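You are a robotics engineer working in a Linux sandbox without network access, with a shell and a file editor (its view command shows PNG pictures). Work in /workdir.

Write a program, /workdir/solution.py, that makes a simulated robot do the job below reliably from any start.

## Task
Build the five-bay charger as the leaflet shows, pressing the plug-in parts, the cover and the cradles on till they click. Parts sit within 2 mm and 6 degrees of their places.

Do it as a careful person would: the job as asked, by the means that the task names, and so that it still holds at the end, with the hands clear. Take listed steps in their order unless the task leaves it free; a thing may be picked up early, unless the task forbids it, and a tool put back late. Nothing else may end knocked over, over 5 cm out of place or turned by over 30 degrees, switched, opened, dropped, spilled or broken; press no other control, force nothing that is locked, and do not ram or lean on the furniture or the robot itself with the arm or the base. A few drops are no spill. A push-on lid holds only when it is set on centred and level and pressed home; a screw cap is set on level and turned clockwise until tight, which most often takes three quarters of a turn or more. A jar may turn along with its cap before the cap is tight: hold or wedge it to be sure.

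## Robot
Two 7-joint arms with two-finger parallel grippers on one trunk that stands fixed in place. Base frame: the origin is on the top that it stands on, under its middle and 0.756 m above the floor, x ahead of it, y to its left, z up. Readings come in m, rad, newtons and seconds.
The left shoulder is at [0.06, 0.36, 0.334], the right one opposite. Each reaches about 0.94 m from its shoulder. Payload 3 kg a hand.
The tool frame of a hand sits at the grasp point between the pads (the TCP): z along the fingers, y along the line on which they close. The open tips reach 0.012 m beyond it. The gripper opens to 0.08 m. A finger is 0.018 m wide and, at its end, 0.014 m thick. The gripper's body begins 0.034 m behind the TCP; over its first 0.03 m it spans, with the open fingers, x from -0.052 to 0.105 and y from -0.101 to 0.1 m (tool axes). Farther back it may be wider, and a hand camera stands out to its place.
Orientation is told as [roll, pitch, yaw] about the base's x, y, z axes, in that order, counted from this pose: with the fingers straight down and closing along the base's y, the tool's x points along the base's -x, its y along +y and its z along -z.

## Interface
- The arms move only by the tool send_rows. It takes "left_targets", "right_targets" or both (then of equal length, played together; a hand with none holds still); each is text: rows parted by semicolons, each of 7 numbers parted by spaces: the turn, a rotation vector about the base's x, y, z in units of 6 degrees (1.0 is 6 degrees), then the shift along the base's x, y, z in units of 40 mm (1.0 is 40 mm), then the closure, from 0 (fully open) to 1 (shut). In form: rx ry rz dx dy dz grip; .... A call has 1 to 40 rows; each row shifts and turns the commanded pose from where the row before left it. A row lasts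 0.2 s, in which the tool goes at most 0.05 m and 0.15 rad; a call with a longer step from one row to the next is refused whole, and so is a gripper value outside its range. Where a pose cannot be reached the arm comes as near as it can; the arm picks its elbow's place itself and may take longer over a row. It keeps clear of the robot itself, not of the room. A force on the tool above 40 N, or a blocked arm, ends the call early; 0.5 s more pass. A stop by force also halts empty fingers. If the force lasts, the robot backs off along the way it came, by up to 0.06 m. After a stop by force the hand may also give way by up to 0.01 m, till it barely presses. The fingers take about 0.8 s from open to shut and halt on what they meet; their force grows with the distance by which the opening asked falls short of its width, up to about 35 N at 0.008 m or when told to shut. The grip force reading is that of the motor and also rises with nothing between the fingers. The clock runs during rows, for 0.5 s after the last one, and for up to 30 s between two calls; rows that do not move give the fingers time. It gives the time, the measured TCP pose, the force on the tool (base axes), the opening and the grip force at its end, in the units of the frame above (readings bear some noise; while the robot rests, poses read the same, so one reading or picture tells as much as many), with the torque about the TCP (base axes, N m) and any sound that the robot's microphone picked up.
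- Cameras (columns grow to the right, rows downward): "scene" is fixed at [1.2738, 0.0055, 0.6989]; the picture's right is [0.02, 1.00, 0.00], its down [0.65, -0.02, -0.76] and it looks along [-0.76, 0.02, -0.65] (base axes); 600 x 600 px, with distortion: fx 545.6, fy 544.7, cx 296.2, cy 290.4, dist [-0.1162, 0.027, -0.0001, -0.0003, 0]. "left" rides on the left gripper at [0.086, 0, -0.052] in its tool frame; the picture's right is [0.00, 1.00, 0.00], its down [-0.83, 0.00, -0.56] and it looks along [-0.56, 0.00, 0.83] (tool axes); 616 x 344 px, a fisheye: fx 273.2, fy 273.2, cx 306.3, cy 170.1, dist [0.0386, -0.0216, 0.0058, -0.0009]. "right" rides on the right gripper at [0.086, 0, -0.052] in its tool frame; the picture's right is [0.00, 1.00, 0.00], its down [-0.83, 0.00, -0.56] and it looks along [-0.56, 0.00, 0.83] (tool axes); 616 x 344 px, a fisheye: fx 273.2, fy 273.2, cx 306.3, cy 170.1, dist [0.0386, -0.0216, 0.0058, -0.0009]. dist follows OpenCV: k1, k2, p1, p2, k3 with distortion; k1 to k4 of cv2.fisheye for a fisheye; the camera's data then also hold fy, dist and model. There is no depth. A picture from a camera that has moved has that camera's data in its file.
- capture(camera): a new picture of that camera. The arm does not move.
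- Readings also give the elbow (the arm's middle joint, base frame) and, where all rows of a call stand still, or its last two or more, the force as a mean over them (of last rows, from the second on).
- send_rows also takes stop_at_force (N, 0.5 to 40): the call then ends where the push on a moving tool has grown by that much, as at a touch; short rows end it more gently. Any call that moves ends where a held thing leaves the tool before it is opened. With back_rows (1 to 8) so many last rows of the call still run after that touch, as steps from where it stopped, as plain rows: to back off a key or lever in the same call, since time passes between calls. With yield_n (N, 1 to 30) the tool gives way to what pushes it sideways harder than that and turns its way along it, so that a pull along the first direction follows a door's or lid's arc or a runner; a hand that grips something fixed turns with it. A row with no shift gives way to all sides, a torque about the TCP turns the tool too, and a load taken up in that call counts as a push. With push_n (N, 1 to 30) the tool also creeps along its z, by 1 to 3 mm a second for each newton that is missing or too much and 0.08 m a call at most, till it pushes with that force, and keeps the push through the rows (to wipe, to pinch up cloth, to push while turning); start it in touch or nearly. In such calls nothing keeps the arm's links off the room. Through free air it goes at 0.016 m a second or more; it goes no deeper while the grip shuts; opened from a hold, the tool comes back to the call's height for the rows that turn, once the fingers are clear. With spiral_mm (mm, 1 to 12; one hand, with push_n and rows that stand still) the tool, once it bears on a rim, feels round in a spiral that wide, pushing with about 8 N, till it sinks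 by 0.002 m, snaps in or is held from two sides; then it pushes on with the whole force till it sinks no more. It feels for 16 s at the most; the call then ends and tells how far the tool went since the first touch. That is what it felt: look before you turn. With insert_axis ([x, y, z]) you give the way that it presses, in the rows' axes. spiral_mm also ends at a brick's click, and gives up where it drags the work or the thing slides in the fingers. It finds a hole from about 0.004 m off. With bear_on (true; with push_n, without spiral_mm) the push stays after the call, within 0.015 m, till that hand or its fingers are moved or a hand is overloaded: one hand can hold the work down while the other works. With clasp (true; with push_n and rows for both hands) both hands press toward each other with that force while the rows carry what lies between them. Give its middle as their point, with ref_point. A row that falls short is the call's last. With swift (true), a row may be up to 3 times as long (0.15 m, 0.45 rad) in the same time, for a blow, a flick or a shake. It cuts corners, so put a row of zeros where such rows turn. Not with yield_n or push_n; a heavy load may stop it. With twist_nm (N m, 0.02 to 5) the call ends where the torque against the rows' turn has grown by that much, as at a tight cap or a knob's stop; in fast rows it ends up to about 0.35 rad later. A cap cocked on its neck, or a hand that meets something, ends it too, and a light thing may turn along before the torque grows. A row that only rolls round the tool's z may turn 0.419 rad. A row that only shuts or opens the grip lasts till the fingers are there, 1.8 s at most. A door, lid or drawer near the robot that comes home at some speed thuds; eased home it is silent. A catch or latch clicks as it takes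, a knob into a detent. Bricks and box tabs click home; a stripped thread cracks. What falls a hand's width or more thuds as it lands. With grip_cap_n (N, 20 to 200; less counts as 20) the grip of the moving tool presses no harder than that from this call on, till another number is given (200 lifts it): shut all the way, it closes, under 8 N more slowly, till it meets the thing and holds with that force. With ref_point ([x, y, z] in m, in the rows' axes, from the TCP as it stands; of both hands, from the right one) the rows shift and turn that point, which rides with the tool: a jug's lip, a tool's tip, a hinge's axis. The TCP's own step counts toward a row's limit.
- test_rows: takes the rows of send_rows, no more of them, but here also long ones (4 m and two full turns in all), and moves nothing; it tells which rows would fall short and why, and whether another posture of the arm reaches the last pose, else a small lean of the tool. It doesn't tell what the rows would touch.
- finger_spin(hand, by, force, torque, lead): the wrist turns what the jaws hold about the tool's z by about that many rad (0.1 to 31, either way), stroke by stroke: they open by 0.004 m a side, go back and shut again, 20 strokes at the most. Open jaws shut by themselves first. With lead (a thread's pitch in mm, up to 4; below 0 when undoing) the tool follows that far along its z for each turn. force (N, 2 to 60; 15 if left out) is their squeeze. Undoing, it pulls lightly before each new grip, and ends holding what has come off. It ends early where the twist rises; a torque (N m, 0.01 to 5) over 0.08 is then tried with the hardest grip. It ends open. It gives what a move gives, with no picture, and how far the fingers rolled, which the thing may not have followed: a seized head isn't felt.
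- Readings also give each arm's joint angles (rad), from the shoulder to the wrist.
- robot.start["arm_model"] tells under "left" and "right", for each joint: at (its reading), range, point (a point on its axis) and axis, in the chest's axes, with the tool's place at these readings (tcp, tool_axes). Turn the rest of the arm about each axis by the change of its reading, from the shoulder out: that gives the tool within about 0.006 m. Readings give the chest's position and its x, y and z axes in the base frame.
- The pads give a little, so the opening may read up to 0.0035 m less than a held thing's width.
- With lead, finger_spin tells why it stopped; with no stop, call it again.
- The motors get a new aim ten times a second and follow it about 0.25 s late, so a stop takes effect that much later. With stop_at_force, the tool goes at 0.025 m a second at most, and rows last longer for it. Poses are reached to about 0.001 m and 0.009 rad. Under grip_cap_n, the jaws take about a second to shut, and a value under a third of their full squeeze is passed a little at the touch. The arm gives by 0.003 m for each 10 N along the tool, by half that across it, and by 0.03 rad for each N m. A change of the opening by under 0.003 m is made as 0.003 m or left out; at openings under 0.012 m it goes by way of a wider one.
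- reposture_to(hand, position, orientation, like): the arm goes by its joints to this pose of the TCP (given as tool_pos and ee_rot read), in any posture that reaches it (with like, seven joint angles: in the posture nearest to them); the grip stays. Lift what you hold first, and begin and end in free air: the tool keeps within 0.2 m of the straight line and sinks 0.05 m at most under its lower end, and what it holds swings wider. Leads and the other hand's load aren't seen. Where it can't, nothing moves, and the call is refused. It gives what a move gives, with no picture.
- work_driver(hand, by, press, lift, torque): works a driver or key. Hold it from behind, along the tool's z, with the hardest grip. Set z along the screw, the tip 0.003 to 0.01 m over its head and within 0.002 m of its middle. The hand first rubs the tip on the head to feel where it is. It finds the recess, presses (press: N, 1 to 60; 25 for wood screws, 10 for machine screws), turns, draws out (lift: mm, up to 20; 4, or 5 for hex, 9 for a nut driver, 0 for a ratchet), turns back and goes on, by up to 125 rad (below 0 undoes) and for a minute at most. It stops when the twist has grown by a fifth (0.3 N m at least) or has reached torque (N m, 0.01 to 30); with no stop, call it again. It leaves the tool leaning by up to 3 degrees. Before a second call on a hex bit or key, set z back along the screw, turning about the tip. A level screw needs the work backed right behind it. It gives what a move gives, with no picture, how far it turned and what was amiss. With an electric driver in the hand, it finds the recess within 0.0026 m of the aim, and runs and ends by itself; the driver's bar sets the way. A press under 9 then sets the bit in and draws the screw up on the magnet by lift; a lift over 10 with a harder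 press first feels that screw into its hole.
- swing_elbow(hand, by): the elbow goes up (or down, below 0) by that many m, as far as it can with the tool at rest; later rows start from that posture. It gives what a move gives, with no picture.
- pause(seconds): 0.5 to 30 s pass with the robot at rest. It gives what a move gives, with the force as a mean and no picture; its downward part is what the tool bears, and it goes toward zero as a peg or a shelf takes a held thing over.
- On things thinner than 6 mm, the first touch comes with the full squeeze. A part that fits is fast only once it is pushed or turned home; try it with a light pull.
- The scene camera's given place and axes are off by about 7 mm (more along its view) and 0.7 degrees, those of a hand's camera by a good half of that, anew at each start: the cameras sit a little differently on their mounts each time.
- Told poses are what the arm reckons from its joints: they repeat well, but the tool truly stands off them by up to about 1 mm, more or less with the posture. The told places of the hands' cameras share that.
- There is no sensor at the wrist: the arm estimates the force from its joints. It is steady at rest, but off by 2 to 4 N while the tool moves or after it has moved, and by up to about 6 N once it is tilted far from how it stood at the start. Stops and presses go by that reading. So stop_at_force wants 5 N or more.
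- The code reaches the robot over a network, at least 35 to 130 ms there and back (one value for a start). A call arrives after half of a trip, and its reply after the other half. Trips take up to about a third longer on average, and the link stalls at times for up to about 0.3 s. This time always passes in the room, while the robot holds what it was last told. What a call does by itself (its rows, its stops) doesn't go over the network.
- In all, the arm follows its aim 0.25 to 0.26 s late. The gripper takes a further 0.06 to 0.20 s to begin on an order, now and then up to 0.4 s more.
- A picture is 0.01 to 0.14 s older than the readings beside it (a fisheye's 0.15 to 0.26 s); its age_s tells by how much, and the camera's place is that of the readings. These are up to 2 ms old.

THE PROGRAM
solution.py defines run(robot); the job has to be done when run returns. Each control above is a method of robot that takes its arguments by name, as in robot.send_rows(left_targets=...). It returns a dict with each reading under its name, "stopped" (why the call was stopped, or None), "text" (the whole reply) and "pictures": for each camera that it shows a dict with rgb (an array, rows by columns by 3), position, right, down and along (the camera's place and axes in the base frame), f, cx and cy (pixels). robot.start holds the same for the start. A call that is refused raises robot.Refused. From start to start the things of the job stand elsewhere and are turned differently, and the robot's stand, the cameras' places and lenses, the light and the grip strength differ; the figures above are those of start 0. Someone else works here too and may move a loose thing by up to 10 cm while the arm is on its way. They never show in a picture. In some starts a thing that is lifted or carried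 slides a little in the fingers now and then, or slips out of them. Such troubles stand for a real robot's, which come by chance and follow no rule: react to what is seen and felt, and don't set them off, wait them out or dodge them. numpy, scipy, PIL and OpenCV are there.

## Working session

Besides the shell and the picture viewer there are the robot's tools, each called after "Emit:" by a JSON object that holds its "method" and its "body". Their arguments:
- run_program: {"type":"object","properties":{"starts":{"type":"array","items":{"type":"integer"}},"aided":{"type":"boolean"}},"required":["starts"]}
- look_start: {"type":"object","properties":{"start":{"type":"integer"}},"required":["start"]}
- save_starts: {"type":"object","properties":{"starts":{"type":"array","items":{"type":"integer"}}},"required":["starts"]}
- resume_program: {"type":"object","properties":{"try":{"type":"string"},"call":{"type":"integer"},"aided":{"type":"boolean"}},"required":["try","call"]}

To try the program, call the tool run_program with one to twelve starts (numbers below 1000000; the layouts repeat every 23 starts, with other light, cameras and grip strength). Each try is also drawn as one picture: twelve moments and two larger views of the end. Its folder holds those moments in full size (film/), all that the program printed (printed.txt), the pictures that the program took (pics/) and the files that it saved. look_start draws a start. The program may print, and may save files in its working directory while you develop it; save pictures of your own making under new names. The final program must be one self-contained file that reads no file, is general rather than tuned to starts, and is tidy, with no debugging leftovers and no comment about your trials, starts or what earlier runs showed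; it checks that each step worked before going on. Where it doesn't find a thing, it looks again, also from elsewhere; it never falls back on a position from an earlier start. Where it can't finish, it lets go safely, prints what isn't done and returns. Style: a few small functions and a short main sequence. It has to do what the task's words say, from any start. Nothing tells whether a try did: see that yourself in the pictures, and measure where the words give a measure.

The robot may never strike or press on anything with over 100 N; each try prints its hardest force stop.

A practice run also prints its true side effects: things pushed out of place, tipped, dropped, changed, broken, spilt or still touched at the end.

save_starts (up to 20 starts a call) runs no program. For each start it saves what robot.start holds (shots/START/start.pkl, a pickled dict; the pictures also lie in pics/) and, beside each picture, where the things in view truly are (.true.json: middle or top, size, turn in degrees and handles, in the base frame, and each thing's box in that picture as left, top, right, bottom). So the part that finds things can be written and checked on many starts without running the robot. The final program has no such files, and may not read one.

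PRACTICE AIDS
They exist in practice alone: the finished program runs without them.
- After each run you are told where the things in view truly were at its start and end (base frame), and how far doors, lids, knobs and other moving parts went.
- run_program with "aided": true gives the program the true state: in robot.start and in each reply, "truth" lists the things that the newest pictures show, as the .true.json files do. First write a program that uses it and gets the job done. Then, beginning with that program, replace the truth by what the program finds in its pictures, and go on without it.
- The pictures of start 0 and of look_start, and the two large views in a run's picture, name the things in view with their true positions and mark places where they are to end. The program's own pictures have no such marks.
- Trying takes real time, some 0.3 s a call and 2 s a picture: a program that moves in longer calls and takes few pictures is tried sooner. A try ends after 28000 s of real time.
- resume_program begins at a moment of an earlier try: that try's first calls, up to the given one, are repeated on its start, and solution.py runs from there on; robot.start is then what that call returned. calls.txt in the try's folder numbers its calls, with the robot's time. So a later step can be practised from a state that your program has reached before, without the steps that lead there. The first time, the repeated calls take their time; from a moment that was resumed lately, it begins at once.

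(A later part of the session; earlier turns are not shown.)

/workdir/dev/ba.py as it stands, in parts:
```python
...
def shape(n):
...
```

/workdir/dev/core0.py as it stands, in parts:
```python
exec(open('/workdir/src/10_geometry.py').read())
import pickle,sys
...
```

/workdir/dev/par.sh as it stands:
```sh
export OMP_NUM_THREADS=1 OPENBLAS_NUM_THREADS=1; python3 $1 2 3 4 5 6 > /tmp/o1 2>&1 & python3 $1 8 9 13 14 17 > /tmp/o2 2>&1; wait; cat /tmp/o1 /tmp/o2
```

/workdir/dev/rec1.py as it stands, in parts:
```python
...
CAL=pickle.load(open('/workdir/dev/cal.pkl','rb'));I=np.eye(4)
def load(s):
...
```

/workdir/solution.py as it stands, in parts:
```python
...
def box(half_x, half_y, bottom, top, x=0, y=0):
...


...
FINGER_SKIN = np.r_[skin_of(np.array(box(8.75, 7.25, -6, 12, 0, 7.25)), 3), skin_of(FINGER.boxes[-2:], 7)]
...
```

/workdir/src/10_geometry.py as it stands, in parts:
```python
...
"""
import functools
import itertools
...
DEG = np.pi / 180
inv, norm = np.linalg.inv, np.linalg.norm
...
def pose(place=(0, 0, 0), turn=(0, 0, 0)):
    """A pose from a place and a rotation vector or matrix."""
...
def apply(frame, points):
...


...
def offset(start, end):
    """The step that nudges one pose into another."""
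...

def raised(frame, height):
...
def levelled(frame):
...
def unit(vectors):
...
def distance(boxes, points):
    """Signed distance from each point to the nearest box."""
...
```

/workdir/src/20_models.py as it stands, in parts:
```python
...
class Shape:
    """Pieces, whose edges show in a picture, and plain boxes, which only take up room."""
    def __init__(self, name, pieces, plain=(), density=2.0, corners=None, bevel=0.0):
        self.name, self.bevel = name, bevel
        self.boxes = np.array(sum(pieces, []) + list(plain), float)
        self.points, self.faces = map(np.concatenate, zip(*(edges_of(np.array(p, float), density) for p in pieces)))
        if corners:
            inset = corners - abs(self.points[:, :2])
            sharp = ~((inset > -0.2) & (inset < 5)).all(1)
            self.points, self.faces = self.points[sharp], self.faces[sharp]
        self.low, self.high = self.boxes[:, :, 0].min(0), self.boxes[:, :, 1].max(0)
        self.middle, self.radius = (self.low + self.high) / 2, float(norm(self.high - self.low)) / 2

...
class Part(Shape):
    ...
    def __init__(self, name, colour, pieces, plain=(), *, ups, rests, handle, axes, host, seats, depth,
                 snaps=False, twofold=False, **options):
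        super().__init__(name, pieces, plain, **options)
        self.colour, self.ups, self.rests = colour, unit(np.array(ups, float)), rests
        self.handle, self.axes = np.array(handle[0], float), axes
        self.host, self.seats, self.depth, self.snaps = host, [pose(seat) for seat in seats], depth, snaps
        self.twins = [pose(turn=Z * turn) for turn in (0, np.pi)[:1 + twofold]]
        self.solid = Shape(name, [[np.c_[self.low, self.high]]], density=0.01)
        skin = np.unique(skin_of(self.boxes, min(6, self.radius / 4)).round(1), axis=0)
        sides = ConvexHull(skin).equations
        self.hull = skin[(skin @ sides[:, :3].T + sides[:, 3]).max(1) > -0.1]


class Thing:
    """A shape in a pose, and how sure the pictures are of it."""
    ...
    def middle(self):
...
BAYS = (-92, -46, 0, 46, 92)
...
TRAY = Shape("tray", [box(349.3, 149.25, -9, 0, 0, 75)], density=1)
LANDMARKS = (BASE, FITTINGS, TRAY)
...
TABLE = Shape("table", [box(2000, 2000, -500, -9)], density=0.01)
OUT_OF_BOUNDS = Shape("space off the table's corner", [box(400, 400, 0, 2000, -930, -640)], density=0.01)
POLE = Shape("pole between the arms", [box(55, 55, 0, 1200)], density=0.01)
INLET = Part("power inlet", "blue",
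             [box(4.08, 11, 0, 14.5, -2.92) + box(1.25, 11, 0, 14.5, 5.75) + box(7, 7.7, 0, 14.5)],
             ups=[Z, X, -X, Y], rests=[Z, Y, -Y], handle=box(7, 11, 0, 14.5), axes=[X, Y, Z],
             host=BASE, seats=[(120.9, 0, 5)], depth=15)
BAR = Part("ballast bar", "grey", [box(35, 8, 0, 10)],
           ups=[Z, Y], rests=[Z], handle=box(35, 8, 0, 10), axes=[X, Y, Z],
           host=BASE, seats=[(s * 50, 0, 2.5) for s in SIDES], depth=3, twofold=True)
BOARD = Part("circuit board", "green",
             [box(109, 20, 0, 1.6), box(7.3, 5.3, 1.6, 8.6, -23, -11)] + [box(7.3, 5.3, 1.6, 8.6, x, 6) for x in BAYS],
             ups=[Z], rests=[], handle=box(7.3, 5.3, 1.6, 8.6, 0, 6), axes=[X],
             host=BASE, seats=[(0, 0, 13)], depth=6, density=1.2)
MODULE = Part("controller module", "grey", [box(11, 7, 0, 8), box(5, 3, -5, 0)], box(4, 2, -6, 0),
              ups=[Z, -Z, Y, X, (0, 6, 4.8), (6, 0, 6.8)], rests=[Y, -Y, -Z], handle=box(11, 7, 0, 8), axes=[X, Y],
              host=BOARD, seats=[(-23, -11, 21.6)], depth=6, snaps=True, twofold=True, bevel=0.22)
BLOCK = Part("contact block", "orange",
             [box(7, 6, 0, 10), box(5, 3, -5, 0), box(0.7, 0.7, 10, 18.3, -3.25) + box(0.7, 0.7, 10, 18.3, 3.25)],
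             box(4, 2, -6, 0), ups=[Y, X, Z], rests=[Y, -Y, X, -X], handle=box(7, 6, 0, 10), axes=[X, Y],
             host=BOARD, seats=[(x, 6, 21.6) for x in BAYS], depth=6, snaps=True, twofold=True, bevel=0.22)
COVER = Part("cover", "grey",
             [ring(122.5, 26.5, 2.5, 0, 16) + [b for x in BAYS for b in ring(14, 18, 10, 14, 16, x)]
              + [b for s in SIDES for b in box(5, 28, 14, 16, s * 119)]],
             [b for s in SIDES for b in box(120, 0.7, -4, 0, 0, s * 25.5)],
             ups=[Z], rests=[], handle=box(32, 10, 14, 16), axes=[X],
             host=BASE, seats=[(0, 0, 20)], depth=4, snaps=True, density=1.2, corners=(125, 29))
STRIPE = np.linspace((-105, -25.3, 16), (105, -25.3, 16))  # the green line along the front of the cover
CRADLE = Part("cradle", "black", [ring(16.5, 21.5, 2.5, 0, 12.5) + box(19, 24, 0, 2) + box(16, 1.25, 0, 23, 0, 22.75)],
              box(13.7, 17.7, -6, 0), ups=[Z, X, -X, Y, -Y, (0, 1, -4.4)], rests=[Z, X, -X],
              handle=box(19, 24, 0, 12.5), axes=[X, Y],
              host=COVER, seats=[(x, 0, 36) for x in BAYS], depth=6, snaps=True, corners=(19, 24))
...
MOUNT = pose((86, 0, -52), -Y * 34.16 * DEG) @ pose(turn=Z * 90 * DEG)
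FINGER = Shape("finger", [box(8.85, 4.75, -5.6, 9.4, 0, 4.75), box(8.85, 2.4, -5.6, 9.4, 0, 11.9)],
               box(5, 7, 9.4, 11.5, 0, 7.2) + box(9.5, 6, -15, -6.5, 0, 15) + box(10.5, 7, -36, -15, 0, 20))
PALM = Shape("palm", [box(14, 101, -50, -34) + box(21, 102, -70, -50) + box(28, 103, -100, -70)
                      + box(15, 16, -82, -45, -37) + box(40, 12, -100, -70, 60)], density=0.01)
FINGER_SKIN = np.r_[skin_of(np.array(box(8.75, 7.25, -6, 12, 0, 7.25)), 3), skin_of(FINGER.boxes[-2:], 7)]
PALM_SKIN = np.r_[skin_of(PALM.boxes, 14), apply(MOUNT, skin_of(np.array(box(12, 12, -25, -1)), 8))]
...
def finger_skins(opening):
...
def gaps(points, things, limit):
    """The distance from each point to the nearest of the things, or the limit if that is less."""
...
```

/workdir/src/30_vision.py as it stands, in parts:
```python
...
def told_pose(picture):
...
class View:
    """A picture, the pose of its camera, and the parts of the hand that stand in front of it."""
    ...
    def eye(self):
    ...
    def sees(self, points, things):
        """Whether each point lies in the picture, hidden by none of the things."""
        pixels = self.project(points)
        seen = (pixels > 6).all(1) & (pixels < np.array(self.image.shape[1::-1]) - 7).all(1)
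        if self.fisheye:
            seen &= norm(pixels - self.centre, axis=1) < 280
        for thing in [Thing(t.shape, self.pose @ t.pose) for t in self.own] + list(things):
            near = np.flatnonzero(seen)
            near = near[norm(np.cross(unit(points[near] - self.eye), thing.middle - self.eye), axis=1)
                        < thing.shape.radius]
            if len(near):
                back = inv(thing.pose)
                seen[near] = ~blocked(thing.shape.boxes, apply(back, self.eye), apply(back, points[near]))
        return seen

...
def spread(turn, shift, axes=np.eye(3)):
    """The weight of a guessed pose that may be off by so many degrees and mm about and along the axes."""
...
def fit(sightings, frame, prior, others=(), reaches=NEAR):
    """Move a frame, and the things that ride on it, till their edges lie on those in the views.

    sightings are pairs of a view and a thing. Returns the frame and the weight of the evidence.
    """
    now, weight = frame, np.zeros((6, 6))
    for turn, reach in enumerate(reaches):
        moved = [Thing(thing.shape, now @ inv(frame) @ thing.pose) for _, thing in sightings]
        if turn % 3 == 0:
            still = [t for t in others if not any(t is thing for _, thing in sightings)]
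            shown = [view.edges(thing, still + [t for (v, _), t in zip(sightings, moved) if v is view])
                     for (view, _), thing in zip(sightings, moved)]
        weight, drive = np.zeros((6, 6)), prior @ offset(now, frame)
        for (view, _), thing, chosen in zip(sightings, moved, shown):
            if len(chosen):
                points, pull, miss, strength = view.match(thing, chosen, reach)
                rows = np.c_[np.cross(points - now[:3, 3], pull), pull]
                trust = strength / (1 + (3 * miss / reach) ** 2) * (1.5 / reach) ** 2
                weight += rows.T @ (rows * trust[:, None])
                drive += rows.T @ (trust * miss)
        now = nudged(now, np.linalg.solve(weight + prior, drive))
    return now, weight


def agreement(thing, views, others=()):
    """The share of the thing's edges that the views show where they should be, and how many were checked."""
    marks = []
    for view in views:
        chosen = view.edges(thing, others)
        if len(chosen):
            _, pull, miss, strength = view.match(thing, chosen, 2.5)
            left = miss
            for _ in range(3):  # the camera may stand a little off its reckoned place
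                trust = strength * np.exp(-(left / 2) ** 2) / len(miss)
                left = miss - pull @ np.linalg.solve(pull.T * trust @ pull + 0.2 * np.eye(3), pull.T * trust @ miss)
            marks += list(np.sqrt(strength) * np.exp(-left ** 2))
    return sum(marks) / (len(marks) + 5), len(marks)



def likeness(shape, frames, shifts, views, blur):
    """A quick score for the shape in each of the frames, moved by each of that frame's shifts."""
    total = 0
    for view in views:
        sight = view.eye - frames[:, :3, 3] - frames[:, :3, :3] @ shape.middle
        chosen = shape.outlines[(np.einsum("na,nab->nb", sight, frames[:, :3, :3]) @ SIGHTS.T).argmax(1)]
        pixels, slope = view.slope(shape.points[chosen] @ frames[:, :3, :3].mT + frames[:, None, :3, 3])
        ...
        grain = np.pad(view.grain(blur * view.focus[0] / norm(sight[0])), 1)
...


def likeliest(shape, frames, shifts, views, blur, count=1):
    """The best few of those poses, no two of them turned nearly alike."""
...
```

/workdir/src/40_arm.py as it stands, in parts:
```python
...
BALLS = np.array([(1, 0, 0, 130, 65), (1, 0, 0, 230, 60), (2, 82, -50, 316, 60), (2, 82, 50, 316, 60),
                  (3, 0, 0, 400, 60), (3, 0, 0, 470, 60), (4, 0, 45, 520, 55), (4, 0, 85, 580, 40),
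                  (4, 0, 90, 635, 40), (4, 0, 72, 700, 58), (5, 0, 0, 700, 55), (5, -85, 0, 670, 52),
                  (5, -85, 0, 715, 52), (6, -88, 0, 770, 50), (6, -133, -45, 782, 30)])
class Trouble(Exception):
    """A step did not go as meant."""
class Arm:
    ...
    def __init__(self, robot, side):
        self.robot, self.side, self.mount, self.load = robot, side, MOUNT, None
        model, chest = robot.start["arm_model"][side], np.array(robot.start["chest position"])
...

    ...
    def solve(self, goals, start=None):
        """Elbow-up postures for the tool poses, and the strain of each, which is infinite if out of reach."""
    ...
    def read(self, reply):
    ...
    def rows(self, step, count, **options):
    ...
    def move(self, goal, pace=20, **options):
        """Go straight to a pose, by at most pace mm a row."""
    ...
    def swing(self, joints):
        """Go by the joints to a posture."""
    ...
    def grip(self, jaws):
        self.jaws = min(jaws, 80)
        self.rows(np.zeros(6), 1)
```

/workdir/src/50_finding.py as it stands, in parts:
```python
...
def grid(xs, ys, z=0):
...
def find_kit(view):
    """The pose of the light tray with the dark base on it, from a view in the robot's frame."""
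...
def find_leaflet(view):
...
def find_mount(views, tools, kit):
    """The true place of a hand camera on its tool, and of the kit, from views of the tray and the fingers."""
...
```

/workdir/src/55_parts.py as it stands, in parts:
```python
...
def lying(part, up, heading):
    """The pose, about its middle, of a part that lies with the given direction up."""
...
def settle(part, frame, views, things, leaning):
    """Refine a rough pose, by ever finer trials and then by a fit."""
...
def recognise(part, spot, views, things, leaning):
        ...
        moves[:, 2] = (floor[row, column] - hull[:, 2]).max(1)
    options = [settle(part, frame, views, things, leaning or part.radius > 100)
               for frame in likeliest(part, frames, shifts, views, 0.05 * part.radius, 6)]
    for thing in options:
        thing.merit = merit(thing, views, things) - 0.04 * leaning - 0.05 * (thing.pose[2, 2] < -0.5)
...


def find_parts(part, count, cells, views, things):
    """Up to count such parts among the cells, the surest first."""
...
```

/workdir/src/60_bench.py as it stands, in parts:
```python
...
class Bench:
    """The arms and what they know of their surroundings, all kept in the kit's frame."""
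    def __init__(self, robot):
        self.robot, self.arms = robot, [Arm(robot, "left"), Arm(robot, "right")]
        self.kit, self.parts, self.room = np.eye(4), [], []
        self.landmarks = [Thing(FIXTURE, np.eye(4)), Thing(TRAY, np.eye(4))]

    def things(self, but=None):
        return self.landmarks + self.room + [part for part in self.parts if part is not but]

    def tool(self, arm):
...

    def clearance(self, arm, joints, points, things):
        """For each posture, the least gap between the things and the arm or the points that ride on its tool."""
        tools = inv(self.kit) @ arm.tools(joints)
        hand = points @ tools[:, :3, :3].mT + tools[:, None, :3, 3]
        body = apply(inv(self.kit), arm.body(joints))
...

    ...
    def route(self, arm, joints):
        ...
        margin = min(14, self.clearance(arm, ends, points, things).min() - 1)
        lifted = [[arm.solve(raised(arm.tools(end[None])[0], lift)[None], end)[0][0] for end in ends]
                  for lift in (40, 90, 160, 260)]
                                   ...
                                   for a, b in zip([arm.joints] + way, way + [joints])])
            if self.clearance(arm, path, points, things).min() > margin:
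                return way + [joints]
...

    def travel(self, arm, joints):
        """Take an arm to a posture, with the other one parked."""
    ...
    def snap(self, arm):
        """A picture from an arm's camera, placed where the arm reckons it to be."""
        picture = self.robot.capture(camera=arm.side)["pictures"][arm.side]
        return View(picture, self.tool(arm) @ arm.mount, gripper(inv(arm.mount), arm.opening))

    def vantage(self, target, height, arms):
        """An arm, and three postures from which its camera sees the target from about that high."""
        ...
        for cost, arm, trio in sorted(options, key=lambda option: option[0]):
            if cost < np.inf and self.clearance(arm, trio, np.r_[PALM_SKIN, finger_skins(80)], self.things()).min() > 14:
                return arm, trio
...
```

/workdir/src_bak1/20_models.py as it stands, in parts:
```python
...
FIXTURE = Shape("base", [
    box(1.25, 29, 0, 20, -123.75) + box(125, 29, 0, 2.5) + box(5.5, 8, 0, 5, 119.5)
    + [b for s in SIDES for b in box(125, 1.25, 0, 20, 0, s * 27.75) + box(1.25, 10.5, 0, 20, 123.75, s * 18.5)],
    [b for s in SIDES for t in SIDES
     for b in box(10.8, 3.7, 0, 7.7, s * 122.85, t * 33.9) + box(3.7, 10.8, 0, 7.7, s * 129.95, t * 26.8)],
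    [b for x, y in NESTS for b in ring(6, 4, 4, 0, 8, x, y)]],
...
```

```bash
cd /workdir && python3 - <<'E'
p='src/20_models.py';s=open(p).read()
s=s.replace("-25.3, 16","-26, 16")
open(p,'w').write(s)
p='src/55_parts.py';s=open(p).read()
s=s.replace('''    options = [settle(part, frame, views, things, leaning or part.radius > 100)
               for frame in likeliest(part, frames, shifts, views, 0.05 * part.radius, 6)]
''','''    rough = likeliest(part, frames, shifts, views, 0.05 * part.radius, 6)
    if part in (BOARD, COVER):  # they look much the same one bay further on
        rough, leaning = [frame @ pose(X * bay) for frame in rough[:2] for bay in BAYS[1:4]], True
    options = [settle(part, frame, views, things, leaning) for frame in rough]
''')
open(p,'w').write(s)
p='src/60_bench.py';s=open(p).read()
s=s.replace('''        self.kit, self.parts, self.room = np.eye(4), [], []
        self.landmarks = [Thing(FIXTURE, np.eye(4)), Thing(TRAY, np.eye(4))]

    def things(self, but=None):
        return self.landmarks + self.room + [part for part in self.parts if part is not but]
''','''        self.kit, self.landmarks = np.eye(4), [Thing(shape, np.eye(4)) for shape in LANDMARKS]
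        self.workers, self.room, self.loose, self.built = [], [], [], []

    def things(self, but=None):
        return [thing for thing in self.landmarks + self.built + self.loose if thing is not but]
''')
s=s.replace('''        tools = inv(self.kit) @ arm.tools(joints)
        hand =''','''        tools, things = inv(self.kit) @ arm.tools(joints), things + self.room
        hand =''')
s+='''
    def look(self, arm):
        """A picture placed by the landmarks in it, which also tells where the kit stands now."""
        view = self.snap(arm)
        anchor(view, self.landmarks, spread(0.12, 0.5), self.things() + self.held(arm, view))
        here = pose(view.eye)
        self.kit = levelled(arm.tool @ arm.mount @ inv(view.pose) @ here) @ inv(here)
        return view

    def held(self, arm, view):
        return [Thing(arm.load.shape, view.pose @ inv(arm.mount) @ arm.load.pose)] if arm.load else []

    def views(self, target, height):
        arm, trio = self.vantage(np.array(target, float), height, self.workers)
        views = []
        for joints in trio:
            self.travel(arm, joints)
            arm.grip(80)
            views.append(self.look(arm))
        return views


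def find_bench(bench):
    """Park the arms, and find the kit and what stands about it."""
    for arm in bench.arms:
        arm.move(raised(arm.tool, 420 - arm.tool[2, 3]), 40)
        arm.swing(arm.parked)
    for camera in ("scene", "right", "left", "scene"):
        picture = bench.robot.capture(camera=camera)["pictures"][camera]
        score, kit = find_kit(View(picture, told_pose(picture)))
        view = View(picture, inv(kit) @ told_pose(picture))
        sure, leaflet = find_leaflet(view)
        if min(score, sure) > 0.45:
            bench.kit = levelled(kit)
            bench.room = [leaflet, Thing(TABLE, np.eye(4)), Thing(OUT_OF_BOUNDS, np.eye(4)), Thing(POLE, inv(bench.kit))]
            return view
    raise Trouble("the kit is nowhere to be seen")


def calibrate(bench):
    """Measure the camera's mount on each arm that reaches the base, the nearer arm first."""
    bench.workers = []
    for arm in sorted(bench.arms, key=lambda arm: norm(arm.pivots[0] - bench.kit[:3, 3])):
        try:
            views, tools = [], []
            for target, height in (((0, 40, 0), 230), ((0, -10, 0), 130)):
                for joints in bench.vantage(np.array(target), height, [arm])[1]:
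                    bench.travel(arm, joints)
                    arm.grip(80)
                    views.append(bench.snap(arm))
                    tools.append(arm.tool)
        except Trouble:
            continue
        mount, kit, misfit = find_mount(views, tools, bench.kit)
        note("cal", arm.side, misfit, offset(MOUNT, mount), offset(bench.kit, kit))
        if misfit < 2:
            arm.mount, bench.kit = mount, bench.kit if bench.workers else kit
            bench.workers.append(arm)
    if not bench.workers:
        raise Trouble("neither hand's camera finds the base")


def survey(bench, overview):
    """Find all the parts that are not built in yet."""
    views = [overview]
    for spot in ((0, 40, 0), (-240, 130, 0), (-240, -30, 0), (240, -30, 0), (240, 130, 0)):
        with contextlib.suppress(Trouble):
            views += bench.views(spot, 230)
    cells, bench.loose = grid(np.arange(-440, 440, 2), np.arange(-180, 260, 2)), []
    for part in (BOARD, COVER, CRADLE, INLET, BLOCK, BAR, MODULE):
        count = len(part.seats) - sum(thing.shape is part for thing in bench.built)
        bench.loose += find_parts(part, count, cells, views, bench.things())
    note("survey", *[(t.shape.name, t.middle.round(), round(t.merit, 2)) for t in bench.loose])


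def inspect(bench, part, spot, span, height):
    """Look about a spot, and replace what is known of such parts there by what is seen. Returns those."""
    views = bench.views(spot, height)
    bench.loose = [t for t in bench.loose if t.shape is not part or abs(t.middle - spot)[:2].max() > span]
    count = len(part.seats) - sum(thing.shape is part for thing in bench.built + bench.loose)
    cells = grid(*(spot[:2, None] + np.arange(-span, span + 1, 2)))
    found = find_parts(part, max(count, 1), cells, views, bench.things())
    bench.loose += found
    note("inspect", part.name, spot, span, *[(t.middle.round(1), round(t.merit, 2)) for t in found])
    return found
'''
open(p,'w').write(s)
p='src/30_vision.py';s=open(p).read()
s=s.replace('''def agreement(thing''','''def anchor(view, marks, prior, others):
    """Correct the pose of a view's camera by things whose poses are known."""
    seen, _ = fit([(view, mark) for mark in marks], view.pose, prior, others)
    view.pose = view.pose @ inv(seen) @ view.pose


def agreement(thing''').replace("\n\n\n\ndef likeness","\n\n\ndef likeness")
open(p,'w').write(s)
p='src/10_geometry.py';s=open(p).read()
s=s.replace("import functools","import contextlib\nimport functools")
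open(p,'w').write(s)
p='src/40_arm.py';s=open(p).read()
s=s.replace('''        self.jaws = min(jaws, 80)
        self.rows(np.zeros(6), 1)''','''        if abs(min(jaws, 80) - self.jaws) > 0.5:
            self.jaws = min(jaws, 80)
            self.rows(np.zeros(6), 1)''')
open(p,'w').write(s)
E
cat > src/70_planning.py <<'E'


# ---------------------------------------------------------------- planning grasps

SHIFTS = np.array([(x, 0, z) for x in np.arange(-12, 12.1, 1.5) for z in np.arange(-12, 0.1, 1)])
TAKING, LEAVING = 8, 4  # how much wider than a part the fingers stand


@functools.cache
def grasps_of(part):
    """Tool poses round a part's handle, their widths, and how poor the hold is for each of their SHIFTS."""
    half = np.ptp(part.handle, axis=1) / 2
    turns = np.array([pose(part.handle.mean(1), np.c_[np.cross(axis, np.roll(axis, 1)), axis, np.roll(axis, 1)])
                      @ pose(turn=Y * angle * DEG) @ pose(turn=Z * flip)
                      for axis in part.axes for angle in range(0, 360, 10) for flip in (0, np.pi)])
    widths = 2 * abs(turns[:, :3, 1]) @ half
    pad = np.array([(x, 0, z) for x in np.arange(-8, 8.1) for z in np.arange(-5.25, 11, 0.5)])
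    touch = np.array([(abs((pad + SHIFTS[:, None]) @ turn[:3, :3].T) <= half).all(2).mean(1) for turn in turns])
    return turns, widths, 2 * (touch.max() / (touch + 1e-9)) ** 0.5 + 0.04 * abs(SHIFTS[:, 0])


def cramp(part, frame, things, spare):
    """For each grasp of a part in this pose, the cost of its tilt and of its nearness to things."""
    turns, widths, poor = grasps_of(part)
    costs = np.full(poor.shape, np.inf)
    for n, tool in enumerate(frame @ turns):
        if tool[2, 2] < -0.55:
            room = np.full(len(SHIFTS), 3.0)
            fingers = np.r_[finger_skins(widths[n] - 2), finger_skins(widths[n] + spare)]
            for skin, others, margin in ((fingers, things, 0), (PALM_SKIN, things, 3),
                                         (finger_skins(widths[n] + 6), [Thing(part, frame)], 0)):
                points = apply(tool, skin)
                points = points[gaps(points, others, 23) < 23] + (SHIFTS @ tool[:3, :3].T)[:, None]
                room = np.minimum(room, gaps(points, others, 3 + margin).min(1, initial=9) - margin)
            costs[n] = np.where(room > 0.5, 0.6 * (2.5 - np.minimum(room, 2.5)) ** 2 + 2 * (1 + tool[2, 2]), np.inf)
    return costs


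def effort(bench, part, frames, things):
    """For each pose of a part, arm and grasp, the strain on the arm."""
    tools = frames[:, None] @ grasps_of(part)[0] @ pose(-8 * Z)
    costs = np.full((len(frames), len(bench.workers), tools.shape[1]), np.inf)
    steep = tools[..., 2, 2] < -0.55
    for n, arm in enumerate(bench.workers):
        joints, strain = arm.solve(bench.kit @ raised(tools[steep], 15))
        reached = np.flatnonzero(strain < np.inf)
        strain[reached[bench.clearance(arm, joints[reached], PALM_SKIN[::3], things) < 14]] = np.inf
        costs[:, n][steep] = strain + n
    return costs


def free_spots(bench, thing):
    """A few places on the tray, well apart, with room to set the thing down."""
    cells = grid(np.arange(-300, 301, 20), np.arange(-40, 181, 20)).reshape(-1, 3)
    room = gaps(cells + 4 * Z, [other for other in bench.things(thing) if other.shape is not TRAY], 70)
    score = room - 0.1 * abs(norm(apply(bench.kit, cells) - bench.workers[0].pivots[0], axis=1) - 600)
    spots = []
    while len(spots) < 3 and room[score.argmax()] > thing.shape.radius + 15:
        spots.append(cells[score.argmax()])
        score[norm(cells - spots[-1], axis=1) < 130] -= 100
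    return spots


def plan(bench, thing, seat, whim):
    """The first move of the easiest way into the seat, setting the part down to grip it anew where need be.

    Returns the arm, its pose on the part, the part's width there, and the pose that the part goes to.
    """
    part, things = thing.shape, bench.things(thing)
    turns, widths, poor = grasps_of(part)
    groups = [([thing.pose], things + bench.room, TAKING)] + [([seat @ twin], things, LEAVING) for twin in part.twins]
    spots = free_spots(bench, thing)
    for up in part.rests if spots else ():
        rests = [lying(part, up, heading * DEG) for heading in range(0, 360, 30)]
        groups.append(([pose(spot - Z * apply(rest, part.hull)[:, 2].min()) @ rest for spot in spots for rest in rests],
                       [Thing(TRAY, np.eye(4))], TAKING))
    frames = np.concatenate([group[0] for group in groups])
    costs = np.concatenate([np.broadcast_to(cramp(part, poses[0], near, spare), (len(poses), 1, *poor.shape))
                            for poses, near, spare in groups]) + effort(bench, part, frames, things)[..., None]
    costs += np.random.default_rng(whim).random((*costs.shape[:3], 1)) * min(whim, 2)
    to_go = np.full(len(frames), np.inf)
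    to_go[1:1 + len(part.twins)] = 0
    for _ in range(5):
        onward = costs[1:] + to_go[1:, None, None, None]
        totals = costs + onward.min(0) + poor + 2
        to_go = np.minimum(to_go, totals.min((1, 2, 3)))
    if to_go[0] == np.inf:
        raise Trouble(f"there is no way to grip the {part.name}")
    arm, turn, shift = np.unravel_index(totals[0].argmin(), totals[0].shape)
    goal = frames[1 + onward[:, arm, turn, shift].argmin()]
    note("plan", to_go[0], arm, widths[turn], SHIFTS[shift], "tilt", [round(np.arccos(-(f @ turns[turn])[2, 2] * 0.99999) / DEG) for f in (thing.pose, goal)], goal[:3, 3], goal[2, :3])
    return bench.workers[arm], turns[turn] @ pose(SHIFTS[shift]), widths[turn], goal
E
cat >> dev/dv.py <<'E'
def note(*a): print(' ',*[np.round(x,2) if isinstance(x,(float,np.ndarray)) else x for x in a])
class Fake:
    Refused=KeyError
    def __init__(s,n): s.start=pickle.load(open(f'/workdir/shots/{n}/start.pkl','rb'))
def truth_of(n):
    import json
    return list({(t['name'],tuple(t['centre'])):t for c in ('scene','left','right') for t in json.load(open(f'/workdir/shots/{n}/pics/000_{c}.true.json'))['things']}.values())
E
cat > dev/plan1.py <<'E'
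__name__='x';exec(open('/workdir/dev/rec1.py').read())
PARTS=(INLET,BAR,BOARD,MODULE,BLOCK,COVER,CRADLE);N=[]
def note(*a): N.append(a)
for s in map(int,sys.argv[1:]):
    b=Bench(Fake(s));b.kit=CAL[s][1];b.workers=sorted(b.arms,key=lambda a:norm(a.pivots[0]-b.kit[:3,3]))
    P,V=load(s);b.room=[find_leaflet(V['scene'][0])[1],Thing(TABLE,I),Thing(OUT_OF_BOUNDS,I),Thing(POLE,inv(b.kit))]
    b.loose=[Thing([p for p in PARTS if p.name==n][0],f) for n,f in pickle.load(open(f'/workdir/dev/found{s}.pkl','rb'))]
    t=time.time();print('==',s,b.workers[0].side,end='')
    for part in PARTS:
        print('\n ',part.name[-6:],end=' ')
        for seat,th in zip(part.seats,[t for t in b.loose if t.shape is part]):
            for k in range(5):
                try: a,g,w,goal=plan(b,th,seat,0)
                except Trouble as e: print('FAIL',th.middle.round(),end='');break
                n=N[-1];print('%.0f%s%d:%d/%d'%(n[1],a.side[0],w,*n[6]),end=' ');th.pose=goal
                if norm(goal[:3,3]-seat[:3,3])<1: break
            th.pose=seat;b.loose.remove(th);b.built.append(th);print('|',end='')
    print(' %.0fs'%(time.time()-t))
E
bash dev/par.sh dev/rec1.py 2>&1 | cut -c1-420; python3 dev/plan1.py 9
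```

```text
== 2   board 2s 1/1 0.70;  cover 2s 1/1 0.71;  cradle 18s 5/5 0.80 0.76 0.68 0.68 0.62;   inlet 2s 1/1 0.78;   block 17s 5/5 0.62 0.61 0.57 0.55 0.52;  st bar 5s 2/2 0.67 0.57 !![[ 0.4 -5.5  0.4] dy1 dt0 t0];  module 2s 1/1 0.72;
== 3   board 2s 1/1 0.82;  cover 3s 1/1 0.69;  cradle 17s 5/5 0.82 0.81 0.81 0.78 0.64;   inlet 2s 1/1 0.86;   block 3s 5/5 0.74 0.73 0.71 0.70 0.66 !![[0.9 0.5 0.3] dy-42 dt-0 t90];  st bar 5s 2/2 0.75 0.64 !![[ 0.6 -5.4  0.5] dy0 dt0 t0];  module 2s 1/1 0.67;
== 4   board 5s 1/1 0.76;  cover 2s 1/1 0.72;  cradle 16s 5/5 0.82 0.79 0.78 0.73 0.64;   inlet 2s 1/1 0.87;   block 4s 5/5 0.71 0.71 0.69 0.68 0.66 !![[-0.2 -0.   0.1] dy-80 dt-0 t90];  st bar 3s 2/2 0.75 0.67 !![[-3.9  2.7  0.1] dy-0 dt0 t0];  module 7s 1/1 0.64;
== 5   board 2s 1/1 0.72;  cover 2s 1/1 0.68;  cradle 19s 5/5 0.69 0.65 0.63 !![[ 0.1 -1.7 -3.9] dy1 dt167 t0] 0.55 0.45;   inlet 2s 1/1 0.74;   block 15s 5/5 0.61 0.60 0.55 0.54 0.52;  st bar 4s 2/2 0.74 0.69;  module 5s 1/1 0.56;
== 6   board 2s 1/1 0.79;  cover 2s 1/1 0.73;  cradle 5s 5/5 0.85 0.84 0.80 0.79 0.68;   inlet 2s 1/1 0.87;   block 3s 5/5 0.72 0.72 0.71 0.69 0.69;  st bar 3s 2/2 0.80 0.80;  module 2s 1/1 0.74;
== 8   board 2s 1/1 0.71;  cover 2s 1/1 0.74;  cradle 17s 5/5 0.70 0.69 0.68 0.66 0.63;   inlet 2s 1/1 0.84;   block 12s 5/5 0.69 0.69 0.66 0.59 0.59;  st bar 5s 2/2 0.82 0.60 !![[1.2 4.6 0.2] dy0 dt0 t0];  module 5s 1/1 0.63 !![[-0.9 -5.9  0.1] dy7 dt0 t90];
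== 9   board 2s 1/1 0.73;  cover 2s 1/1 0.66;  cradle 18s 5/5 0.73 0.70 0.67 0.58 0.52;   inlet 2s 1/1 0.78;   block 14s 5/5 0.66 !![[ 0.1 -0.1  1. ] dy-60 dt0 t90] 0.63 0.58 0.56 0.56;  st bar 3s 2/2 0.78 0.69;  module 6s 1/1 0.57;
== 13   board 2s 1/1 0.75;  cover 2s 1/1 0.67;  cradle 19s 5/5 0.66 0.66 0.64 0.62 0.54;   inlet 2s 1/1 0.80;   block 15s 5/5 0.66 0.62 0.61 0.58 0.50 !![[-1.1 -3.4  1. ] dy3 dt27 t77];  st bar 5s 2/2 0.66 0.58;  module 8s 1/1 0.55;
== 14   board 2s 1/1 0.79;  cover 2s 1/1 0.73;  cradle 5s 5/5 0.80 0.78 0.77 0.73 0.72;   inlet 8s 1/1 0.64;   block 13s 5/5 0.69 0.67 0.65 0.60 0.58 !![[ 0.6 -0.6  0.9] dy80 dt-0 t90];  st bar 5s 2/2 0.66 !![[-3.8 -0.1  0.7] dy-1 dt0 t0] 0.59 !![[-9.3 -1.3  0.9] dy0 dt0 t0];  module 5s 1/1 0.59;
== 17   board 2s 1/1 0.73;  cover 3s 1/1 0.68;  cradle 18s 5/5 0.71 0.68 0.65 0.60 0.59;   inlet 2s 1/1 0.71;   block 11s 5/5 0.64 0.63 0.61 0.60 0.60;  st bar 4s 2/2 0.59 !![[-0.8 -7.4  0.6] dy-0 dt0 t0] 0.57;  module 5s 1/1 0.62;
== 9 left
   inlet 5l14:0/0 |
  st bar 6l16:0/0 |6l16:0/0 |
   board 5l14:0/0 |
  module 4l22:0/0 |
   block FAIL [258. -87.  -2.]|FAIL [338.  26.   6.]|FAIL [ 145. -100.   -3.]|FAIL [230. -85.  -3.]|FAIL [212.  37.   6.]|
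  cover 6l64:1/0 |
  cradle 5l48:0/0 |6l48:10/10 |4l48:0/0 |5l48:15/0 |5l48:21/0 | 343s
```

```bash
cd /workdir && cat > /tmp/t.py <<'E'
import sys;sys.argv=['x']
exec(open('/workdir/dev/plan1.py').read())
s=9
b=Bench(Fake(s));b.kit=CAL[s][1];b.workers=b.arms
P,V=load(s);b.room=[find_leaflet(V['scene'][0])[1],Thing(TABLE,I),Thing(OUT_OF_BOUNDS,I),Thing(POLE,inv(b.kit))]
b.loose=[Thing([p for p in PARTS if p.name==n][0],f) for n,f in pickle.load(open(f'/workdir/dev/found{s}.pkl','rb'))]
b.built=[Thing(p,p.seats[0]) for p in (BOARD,MODULE)];b.loose=[t for t in b.loose if t.shape in(BLOCK,COVER,CRADLE)]
th=[t for t in b.loose if t.shape is BLOCK][0]
turns,w,poor=grasps_of(BLOCK);print(len(FINGER_SKIN),len(PALM_SKIN),len(SHIFTS))
r=lying(BLOCK,Y,0);r=raised(r,6)
for name,f,T,sp in (('seat0',BLOCK.seats[0],b.things(),4),('seat2',BLOCK.seats[2],b.things(),4),('rest',r,[Thing(TRAY,I)],8)):
    t=time.time();c=cramp(BLOCK,f,T,sp);print(name,time.time()-t)
    for n in range(72):
        to=f@turns[n]
        if to[2,2]<-.55 and to[2,2]>-.9: print('  ',n,to[:3,2].round(2),'cam',to[2,0].round(2),np.isfinite(c[n]).sum(),(c[n]+poor[n]).min().round(1),SHIFTS[(c[n]+poor[n]).argmin()])
t=time.time();e=effort(b,BLOCK,np.array([pose((200,120,6))@lying(BLOCK,Y,h*DEG) for h in range(0,360,30)]),b.things());print(time.time()-t)
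E
python3 /tmp/t.py
```

```text
272 716 221
seat0 6.578257083892822
   44 [ 0.   -0.77 -0.64] cam -0.77 0 inf [-12.   0. -12.]
   45 [ 0.   -0.77 -0.64] cam 0.77 52 4.6 [ 7.5  0.  -9. ]
   46 [ 0.   -0.64 -0.77] cam -0.64 51 4.5 [ -6.   0. -11.]
   47 [ 0.   -0.64 -0.77] cam 0.64 54 4.5 [  6.   0. -11.]
   48 [ 0.   -0.5  -0.87] cam -0.5 62 4.0 [  0.   0. -12.]
   49 [ 0.   -0.5  -0.87] cam 0.5 62 4.0 [  0.   0. -12.]
   60 [ 0.    0.5  -0.87] cam 0.5 60 4.0 [  0.   0. -12.]
   61 [ 0.    0.5  -0.87] cam -0.5 60 4.0 [  0.   0. -12.]
   62 [ 0.    0.64 -0.77] cam 0.64 53 4.5 [  6.   0. -11.]
   63 [ 0.    0.64 -0.77] cam -0.64 53 4.5 [ -6.   0. -11.]
   64 [ 0.    0.77 -0.64] cam 0.77 52 4.6 [ 7.5  0.  -9. ]
   65 [ 0.    0.77 -0.64] cam -0.77 52 4.6 [-7.5  0.  -9. ]
seat2 7.025561571121216
   44 [ 0.   -0.77 -0.64] cam -0.77 0 inf [-12.   0. -12.]
   45 [ 0.   -0.77 -0.64] cam 0.77 32 4.6 [ 7.5  0.  -9. ]
   46 [ 0.   -0.64 -0.77] cam -0.64 30 4.5 [ -6.   0. -11.]
   47 [ 0.   -0.64 -0.77] cam 0.64 33 4.5 [  6.   0. -11.]
   48 [ 0.   -0.5  -0.87] cam -0.5 38 4.0 [  0.   0. -12.]
   49 [ 0.   -0.5  -0.87] cam 0.5 38 4.0 [  0.   0. -12.]
   60 [ 0.    0.5  -0.87] cam 0.5 43 4.0 [  4.5   0.  -11. ]
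   61 [ 0.    0.5  -0.87] cam -0.5 43 4.0 [ -4.5   0.  -11. ]
   62 [ 0.    0.64 -0.77] cam 0.64 47 4.5 [  6.   0. -11.]
   63 [ 0.    0.64 -0.77] cam -0.64 47 4.5 [ -6.   0. -11.]
   64 [ 0.    0.77 -0.64] cam 0.77 50 4.6 [ 7.5  0.  -9. ]
   65 [ 0.    0.77 -0.64] cam -0.77 50 4.6 [-7.5  0.  -9. ]
rest 0.48168230056762695
   26 [ 0.   -0.77 -0.64] cam -0.77 0 inf [-12.   0. -12.]
   27 [ 0.   -0.77 -0.64] cam 0.77 53 4.2 [ 7.5  0.  -8. ]
   28 [ 0.   -0.64 -0.77] cam -0.64 0 inf [-12.   0. -12.]
   29 [ 0.   -0.64 -0.77] cam 0.64 48 3.9 [ 6.  0. -9.]
   30 [ 0.   -0.5  -0.87] cam -0.5 49 3.6 [ -4.5   0.  -10. ]
   31 [ 0.   -0.5  -0.87] cam 0.5 49 3.6 [  4.5   0.  -10. ]
   42 [ 0.    0.5  -0.87] cam 0.5 49 3.6 [  4.5   0.  -10. ]
   43 [ 0.    0.5  -0.87] cam -0.5 49 3.6 [ -4.5   0.  -10. ]
   44 [ 0.    0.64 -0.77] cam 0.64 48 3.9 [ 6.  0. -9.]
   45 [ 0.    0.64 -0.77] cam -0.64 48 3.9 [-6.  0. -9.]
   46 [ 0.    0.77 -0.64] cam 0.77 53 4.2 [ 7.5  0.  -8. ]
   47 [ 0.    0.77 -0.64] cam -0.77 53 4.2 [-7.5  0.  -8. ]
0.14295625686645508
```

```bash
cd /workdir && python3 - <<'E'
p='src/20_models.py';s=open(p).read()
a=s.index('FINGER_SKIN = ')
s=s[:a]+'''CLAW = Shape("room that a finger takes", [box(8.75, 7.25, -6.5, 12, 0, 7.25)], FINGER.boxes[-2:].tolist(), 0.01)
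CAMERA = Shape("camera", [box(12, 12, -25, -1)], density=0.01)


def fingers(opening, shape=CLAW):
    return [Thing(shape, pose(turn=Z * turn) @ pose(Y * opening / 2)) for turn in (0, np.pi)]


def placed(frame, things):
    return [Thing(thing.shape, frame @ thing.pose) for thing in things]


WRIST = [Thing(PALM, np.eye(4)), Thing(CAMERA, MOUNT)]


def gaps(points, things, limit):
    """The distance from each point to the nearest of the things, or the limit if that is less."""
    found = np.full(points.shape[:-1], float(limit))
    for thing in things:
        local = apply(inv(thing.pose), points)
        near = distance(thing.shape.bounds, local) < limit
        found[near] = np.minimum(found[near], distance(thing.shape.boxes, local[near]))
    return found


def room_for(riders, frames, things, limit):
    """For each frame, the least gap between the things and those that ride on it, or the limit if that is less."""
    boxes = frames[:, None] @ [rider.pose @ pose(limits.mean(1)) for rider in riders for limits in rider.shape.boxes]
    halves = np.concatenate([np.ptp(rider.shape.boxes, axis=2) / 2 for rider in riders])
    found = np.full(len(frames), float(limit))
    for thing in things:
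        back, sizes = inv(thing.pose), np.ptp(thing.shape.boxes, axis=2) / 2
        frame, n = np.nonzero(distance(thing.shape.bounds, apply(back, boxes[..., :3, 3])) < norm(halves, axis=1) + limit)
        local = back @ boxes[frame, n]
        apart, spans = local[:, None, :3, 3] - thing.shape.boxes.mean(2), local[:, :3, :3] * halves[n, None]
        a, b = np.nonzero((abs(apart) - sizes - abs(spans).sum(2)[:, None]).max(2) < limit)
        own = local[a, :3, :3].mT
        axes = unit(np.hstack([own, own * 0 + np.eye(3), np.cross(own[:, :, None], np.eye(3)).reshape(-1, 9, 3)]))
        gap = abs(axes @ apart[a, b, :, None]) - abs(axes) @ sizes[b, :, None] - abs(axes @ spans[a]).sum(2, keepdims=True)
        np.minimum.at(found, frame[a], gap.max((1, 2)))
    return found
'''
s=s.replace('''        self.middle, self.radius =''','''        self.bounds = np.c_[self.low, self.high][None]
        self.middle, self.radius =''').replace("Shape(name, [[np.c_[self.low, self.high]]], density=0.01)","Shape(name, [self.bounds.tolist()], density=0.01)")
open(p,'w').write(s)
p='src/60_bench.py';s=open(p).read()
a=s.index('    def clearance(');b=s.index('        lifted = [[')
s=s[:a]+'''    def clearance(self, arm, joints, riders, things):
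        """For each posture, the least gap between the things and the arm or what rides on its tool."""
        things, body = things + self.room, apply(inv(self.kit), arm.body(joints))
        return np.minimum(room_for(riders, inv(self.kit) @ arm.tools(joints), things, 15),
                          (gaps(body, things, 80) - BALLS[:, 4]).min(1))

    def route(self, arm, joints):
        """Postures that lead to the given one, lifted as far as it takes to keep clear of everything."""
        ends, riders = np.array([arm.joints, joints]), WRIST + fingers(arm.opening) + arm.load
        things = self.things() + [thing for other in self.arms if other is not arm
                                  for thing in placed(self.tool(other), WRIST + fingers(other.opening))]
        margin = np.clip(self.clearance(arm, ends, riders, things).min() - 1, 0.1, 14)
'''+s[b:]
s=s.replace("path, points, things","path, riders, things").replace("np.r_[PALM_SKIN, finger_skins(80)]","WRIST + fingers(80)")
s=s.replace("gripper(inv(arm.mount), arm.opening))","placed(inv(arm.mount), fingers(arm.opening, FINGER) + WRIST[:1]))")
s=s.replace("self.things() + self.held(arm, view))","self.things() + placed(self.tool(arm), arm.load))")
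a=s.index('    def held(');b=s.index('    def views(')
s=s[:a]+s[b:]
open(p,'w').write(s)
p='src/40_arm.py';s=open(p).read()
s=s.replace("robot, side, MOUNT, None","robot, side, MOUNT, []")
open(p,'w').write(s)
p='src/30_vision.py';s=open(p).read()
s=s.replace("[Thing(t.shape, self.pose @ t.pose) for t in self.own]","placed(self.pose, self.own)").replace("[Thing(thing.shape, now @ inv(frame) @ thing.pose) for _, thing in sightings]","placed(now @ inv(frame), [thing for _, thing in sightings])")
open(p,'w').write(s)
p='src/70_planning.py';s=open(p).read()
s=s.replace("for x in np.arange(-12, 12.1, 1.5) for z in np.arange(-12, 0.1, 1)])","for x in np.arange(-9, 9.1, 1.5) for z in np.arange(-16, -1.9, 1)])")
a=s.index('    costs = np.full(poor.shape');b=s.index('def effort(')
s=s[:a]+'''    costs = np.full(poor.shape, np.inf)
    for width in set(widths):
        chosen = (widths == width) & ((frame @ turns)[:, 2, 2] < -0.55)
        tools = (frame @ turns[chosen, None] @ [pose(shift) for shift in SHIFTS]).reshape(-1, 4, 4)
        room = np.min([room_for(fingers(width - 2) + fingers(width + spare), tools, things, 2.5),
                       room_for(fingers(width + 6), tools, [Thing(part, frame)], 2.5),
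                       room_for(WRIST, tools, things, 5.5) - 3], 0)
        cost = np.where(room > 0.5, 0.6 * (2.5 - room) ** 2 + 2 * (1 + tools[:, 2, 2]), np.inf)
        costs[chosen] = cost.reshape(-1, len(SHIFTS))
    return costs


'''+s[b:]
s=s.replace("PALM_SKIN[::3]","WRIST").replace("widths = 2 * abs(turns[:, :3, 1]) @ half","widths = np.round(2 * abs(turns[:, :3, 1]) @ half, 1)")
open(p,'w').write(s)
E
cat >> dev/dv.py <<'E'
def gripper(tool,o): return placed(tool,fingers(o,FINGER)+WRIST[:1])
E
bash dev/par.sh dev/plan1.py | tr -d '\n' | sed 's/==/\n==/g'
```

```text
== 2 left   inlet 5l14:0/0 |  st bar 6l16:0/0 |7l16:0/0 |   board 5l14:1/0 |  module 4l22:0/0 |   block 13l14:0/0 8l14:50/40 |FAIL [ 171. -136.   -3.]|FAIL [230. -55.   6.]|9l14:50/40 |9l14:49/30 |  cover 7l64:2/0 |  cradle 5l48:0/0 |4l48:0/0 |4l48:0/0 |4l48:0/0 |5l48:19/10 | 47s
== 3 right   inlet 6r14:20/20 |  st bar 7r16:0/0 |6r16:0/0 |   board 5r14:0/0 |  module 5r14:0/0 |   block FAIL [ 247. -105.   -3.]|FAIL [199. -65.   6.]|FAIL [287. 125.   6.]|13r14:0/0 9r14:50/40 |17r12:0/0 9r12:50/40 |  cover 6r64:1/0 |  cradle 7l38:20/20 |6r48:10/10 |6r48:10/10 |5r48:10/10 |5r48:17/0 | 49s
== 4 left   inlet 5l14:0/0 |  st bar 6l16:0/0 |6l16:0/0 |   board 5l14:0/0 |  module 4l22:0/0 |   block 18l14:0/0 9l14:50/40 |FAIL [ 192. -117.   -3.]|FAIL [177. 104.   6.]|8l14:31/20 |FAIL [363. 103.  -2.]|  cover 6l64:0/0 |  cradle 4l48:0/0 |5l48:20/20 |4l48:0/0 |4l48:0/0 |4l48:5/0 | 46s
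== 5 left   inlet 5l14:0/0 |  st bar 7l16:0/0 |6l16:0/0 |   board 5l14:0/0 |  module FAIL [384.  31.  -2.]|   block FAIL [255.  -1.   6.]|FAIL [258. -47.   6.]|FAIL [41. 51.  6.]|10l14:50/40 |FAIL [162. -62.   6.]|  cover 6l64:0/0 |  cradle 5l38:0/0 |4l48:0/0 |FAIL [-205.   54.    9.]|5l48:20/20 |5l48:24/0 | 45s
== 6 left   inlet 5l14:0/0 |  st bar 6l16:0/0 |6l16:0/0 |   board 5l14:0/0 |  module 12l22:0/0 7l22:50/40 |   block FAIL [ 155. -107.   -3.]|FAIL [348.  44.   6.]|FAIL [195. -68.   6.]|14l14:0/0 9l14:50/40 |15l14:0/0 11l14:50/40 |  cover 6l64:0/0 |  cradle 4l48:0/0 |4l48:0/0 |4l48:0/0 |4l48:0/0 |5l48:22/0 | 52s
== 8 left   inlet 5l14:0/0 |  st bar 6l16:0/0 |6l16:0/0 |   board 5l14:0/0 |  module FAIL [101. -99.   2.]|   block FAIL [192.  13.   6.]|FAIL [258. 169.   6.]|FAIL [225. -73.   6.]|18l14:0/0 9l14:50/40 |15l14:0/0 10l14:50/40 |  cover 6l64:1/0 |  cradle 4l48:0/0 |4l48:0/0 |4l48:0/0 |9l38:9/10 4l48:0/0 |4l48:0/0 | 53s
== 9 left   inlet 5l14:0/0 |  st bar 6l16:0/0 |6l16:0/0 |   board 5l14:0/0 |  module 4l22:0/0 |   block 23l12:20/20 13r12:50/40 |FAIL [338.  26.   6.]|FAIL [ 145. -100.   -3.]|FAIL [230. -85.  -3.]|FAIL [212.  37.   6.]|  cover 6l64:1/0 |  cradle 5l48:0/0 |6l48:10/10 |4l48:0/0 |5l48:15/0 |5l48:21/0 | 45s
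== 13 left   inlet 7l14:10/10 |  st bar 6l16:0/0 |6l16:0/0 |   board 5l14:0/0 |  module 4l22:0/0 |   block FAIL [ 265. -107.   -3.]|FAIL [187. -99.  -3.]|FAIL [198.  74.   6.]|15l14:10/10 10l14:50/40 |17l14:7/20 11r14:50/40 |  cover 6l64:1/0 |  cradle 4l48:0/0 |4l48:0/0 |4l48:0/0 |6l48:20/20 |5l48:20/0 | 49s
== 14 left   inlet 5l14:11/20 |  st bar 7l16:0/0 |6l16:0/0 |   board 5l14:0/0 |  module 6l22:40/40 |   block 15l14:0/0 9l14:50/40 |FAIL [224.  -0.   6.]|FAIL [ 259. -106.   -3.]|15l14:0/0 10r14:50/40 |FAIL [164. -89.  -2.]|  cover 6l64:1/0 |  cradle 4l48:0/0 |4l48:0/0 |4l48:0/0 |5l48:0/0 |5l48:18/10 | 48s
== 17 right   inlet 7r14:20/20 |  st bar 6r16:0/0 |6r16:0/0 |   board 5r14:0/0 |  module 6l22:10/10 |   block FAIL [144. -62.   6.]|FAIL [249. 102.   6.]|FAIL [379.  78.  -3.]|FAIL [189.  69.   6.]|FAIL [151.  46.   6.]|  cover 6r64:1/0 |  cradle 7l48:20/20 |9r48:40/40 4r48:0/0 |6r48:10/10 |5r48:24/0 |6r48:10/10 | 46s
```

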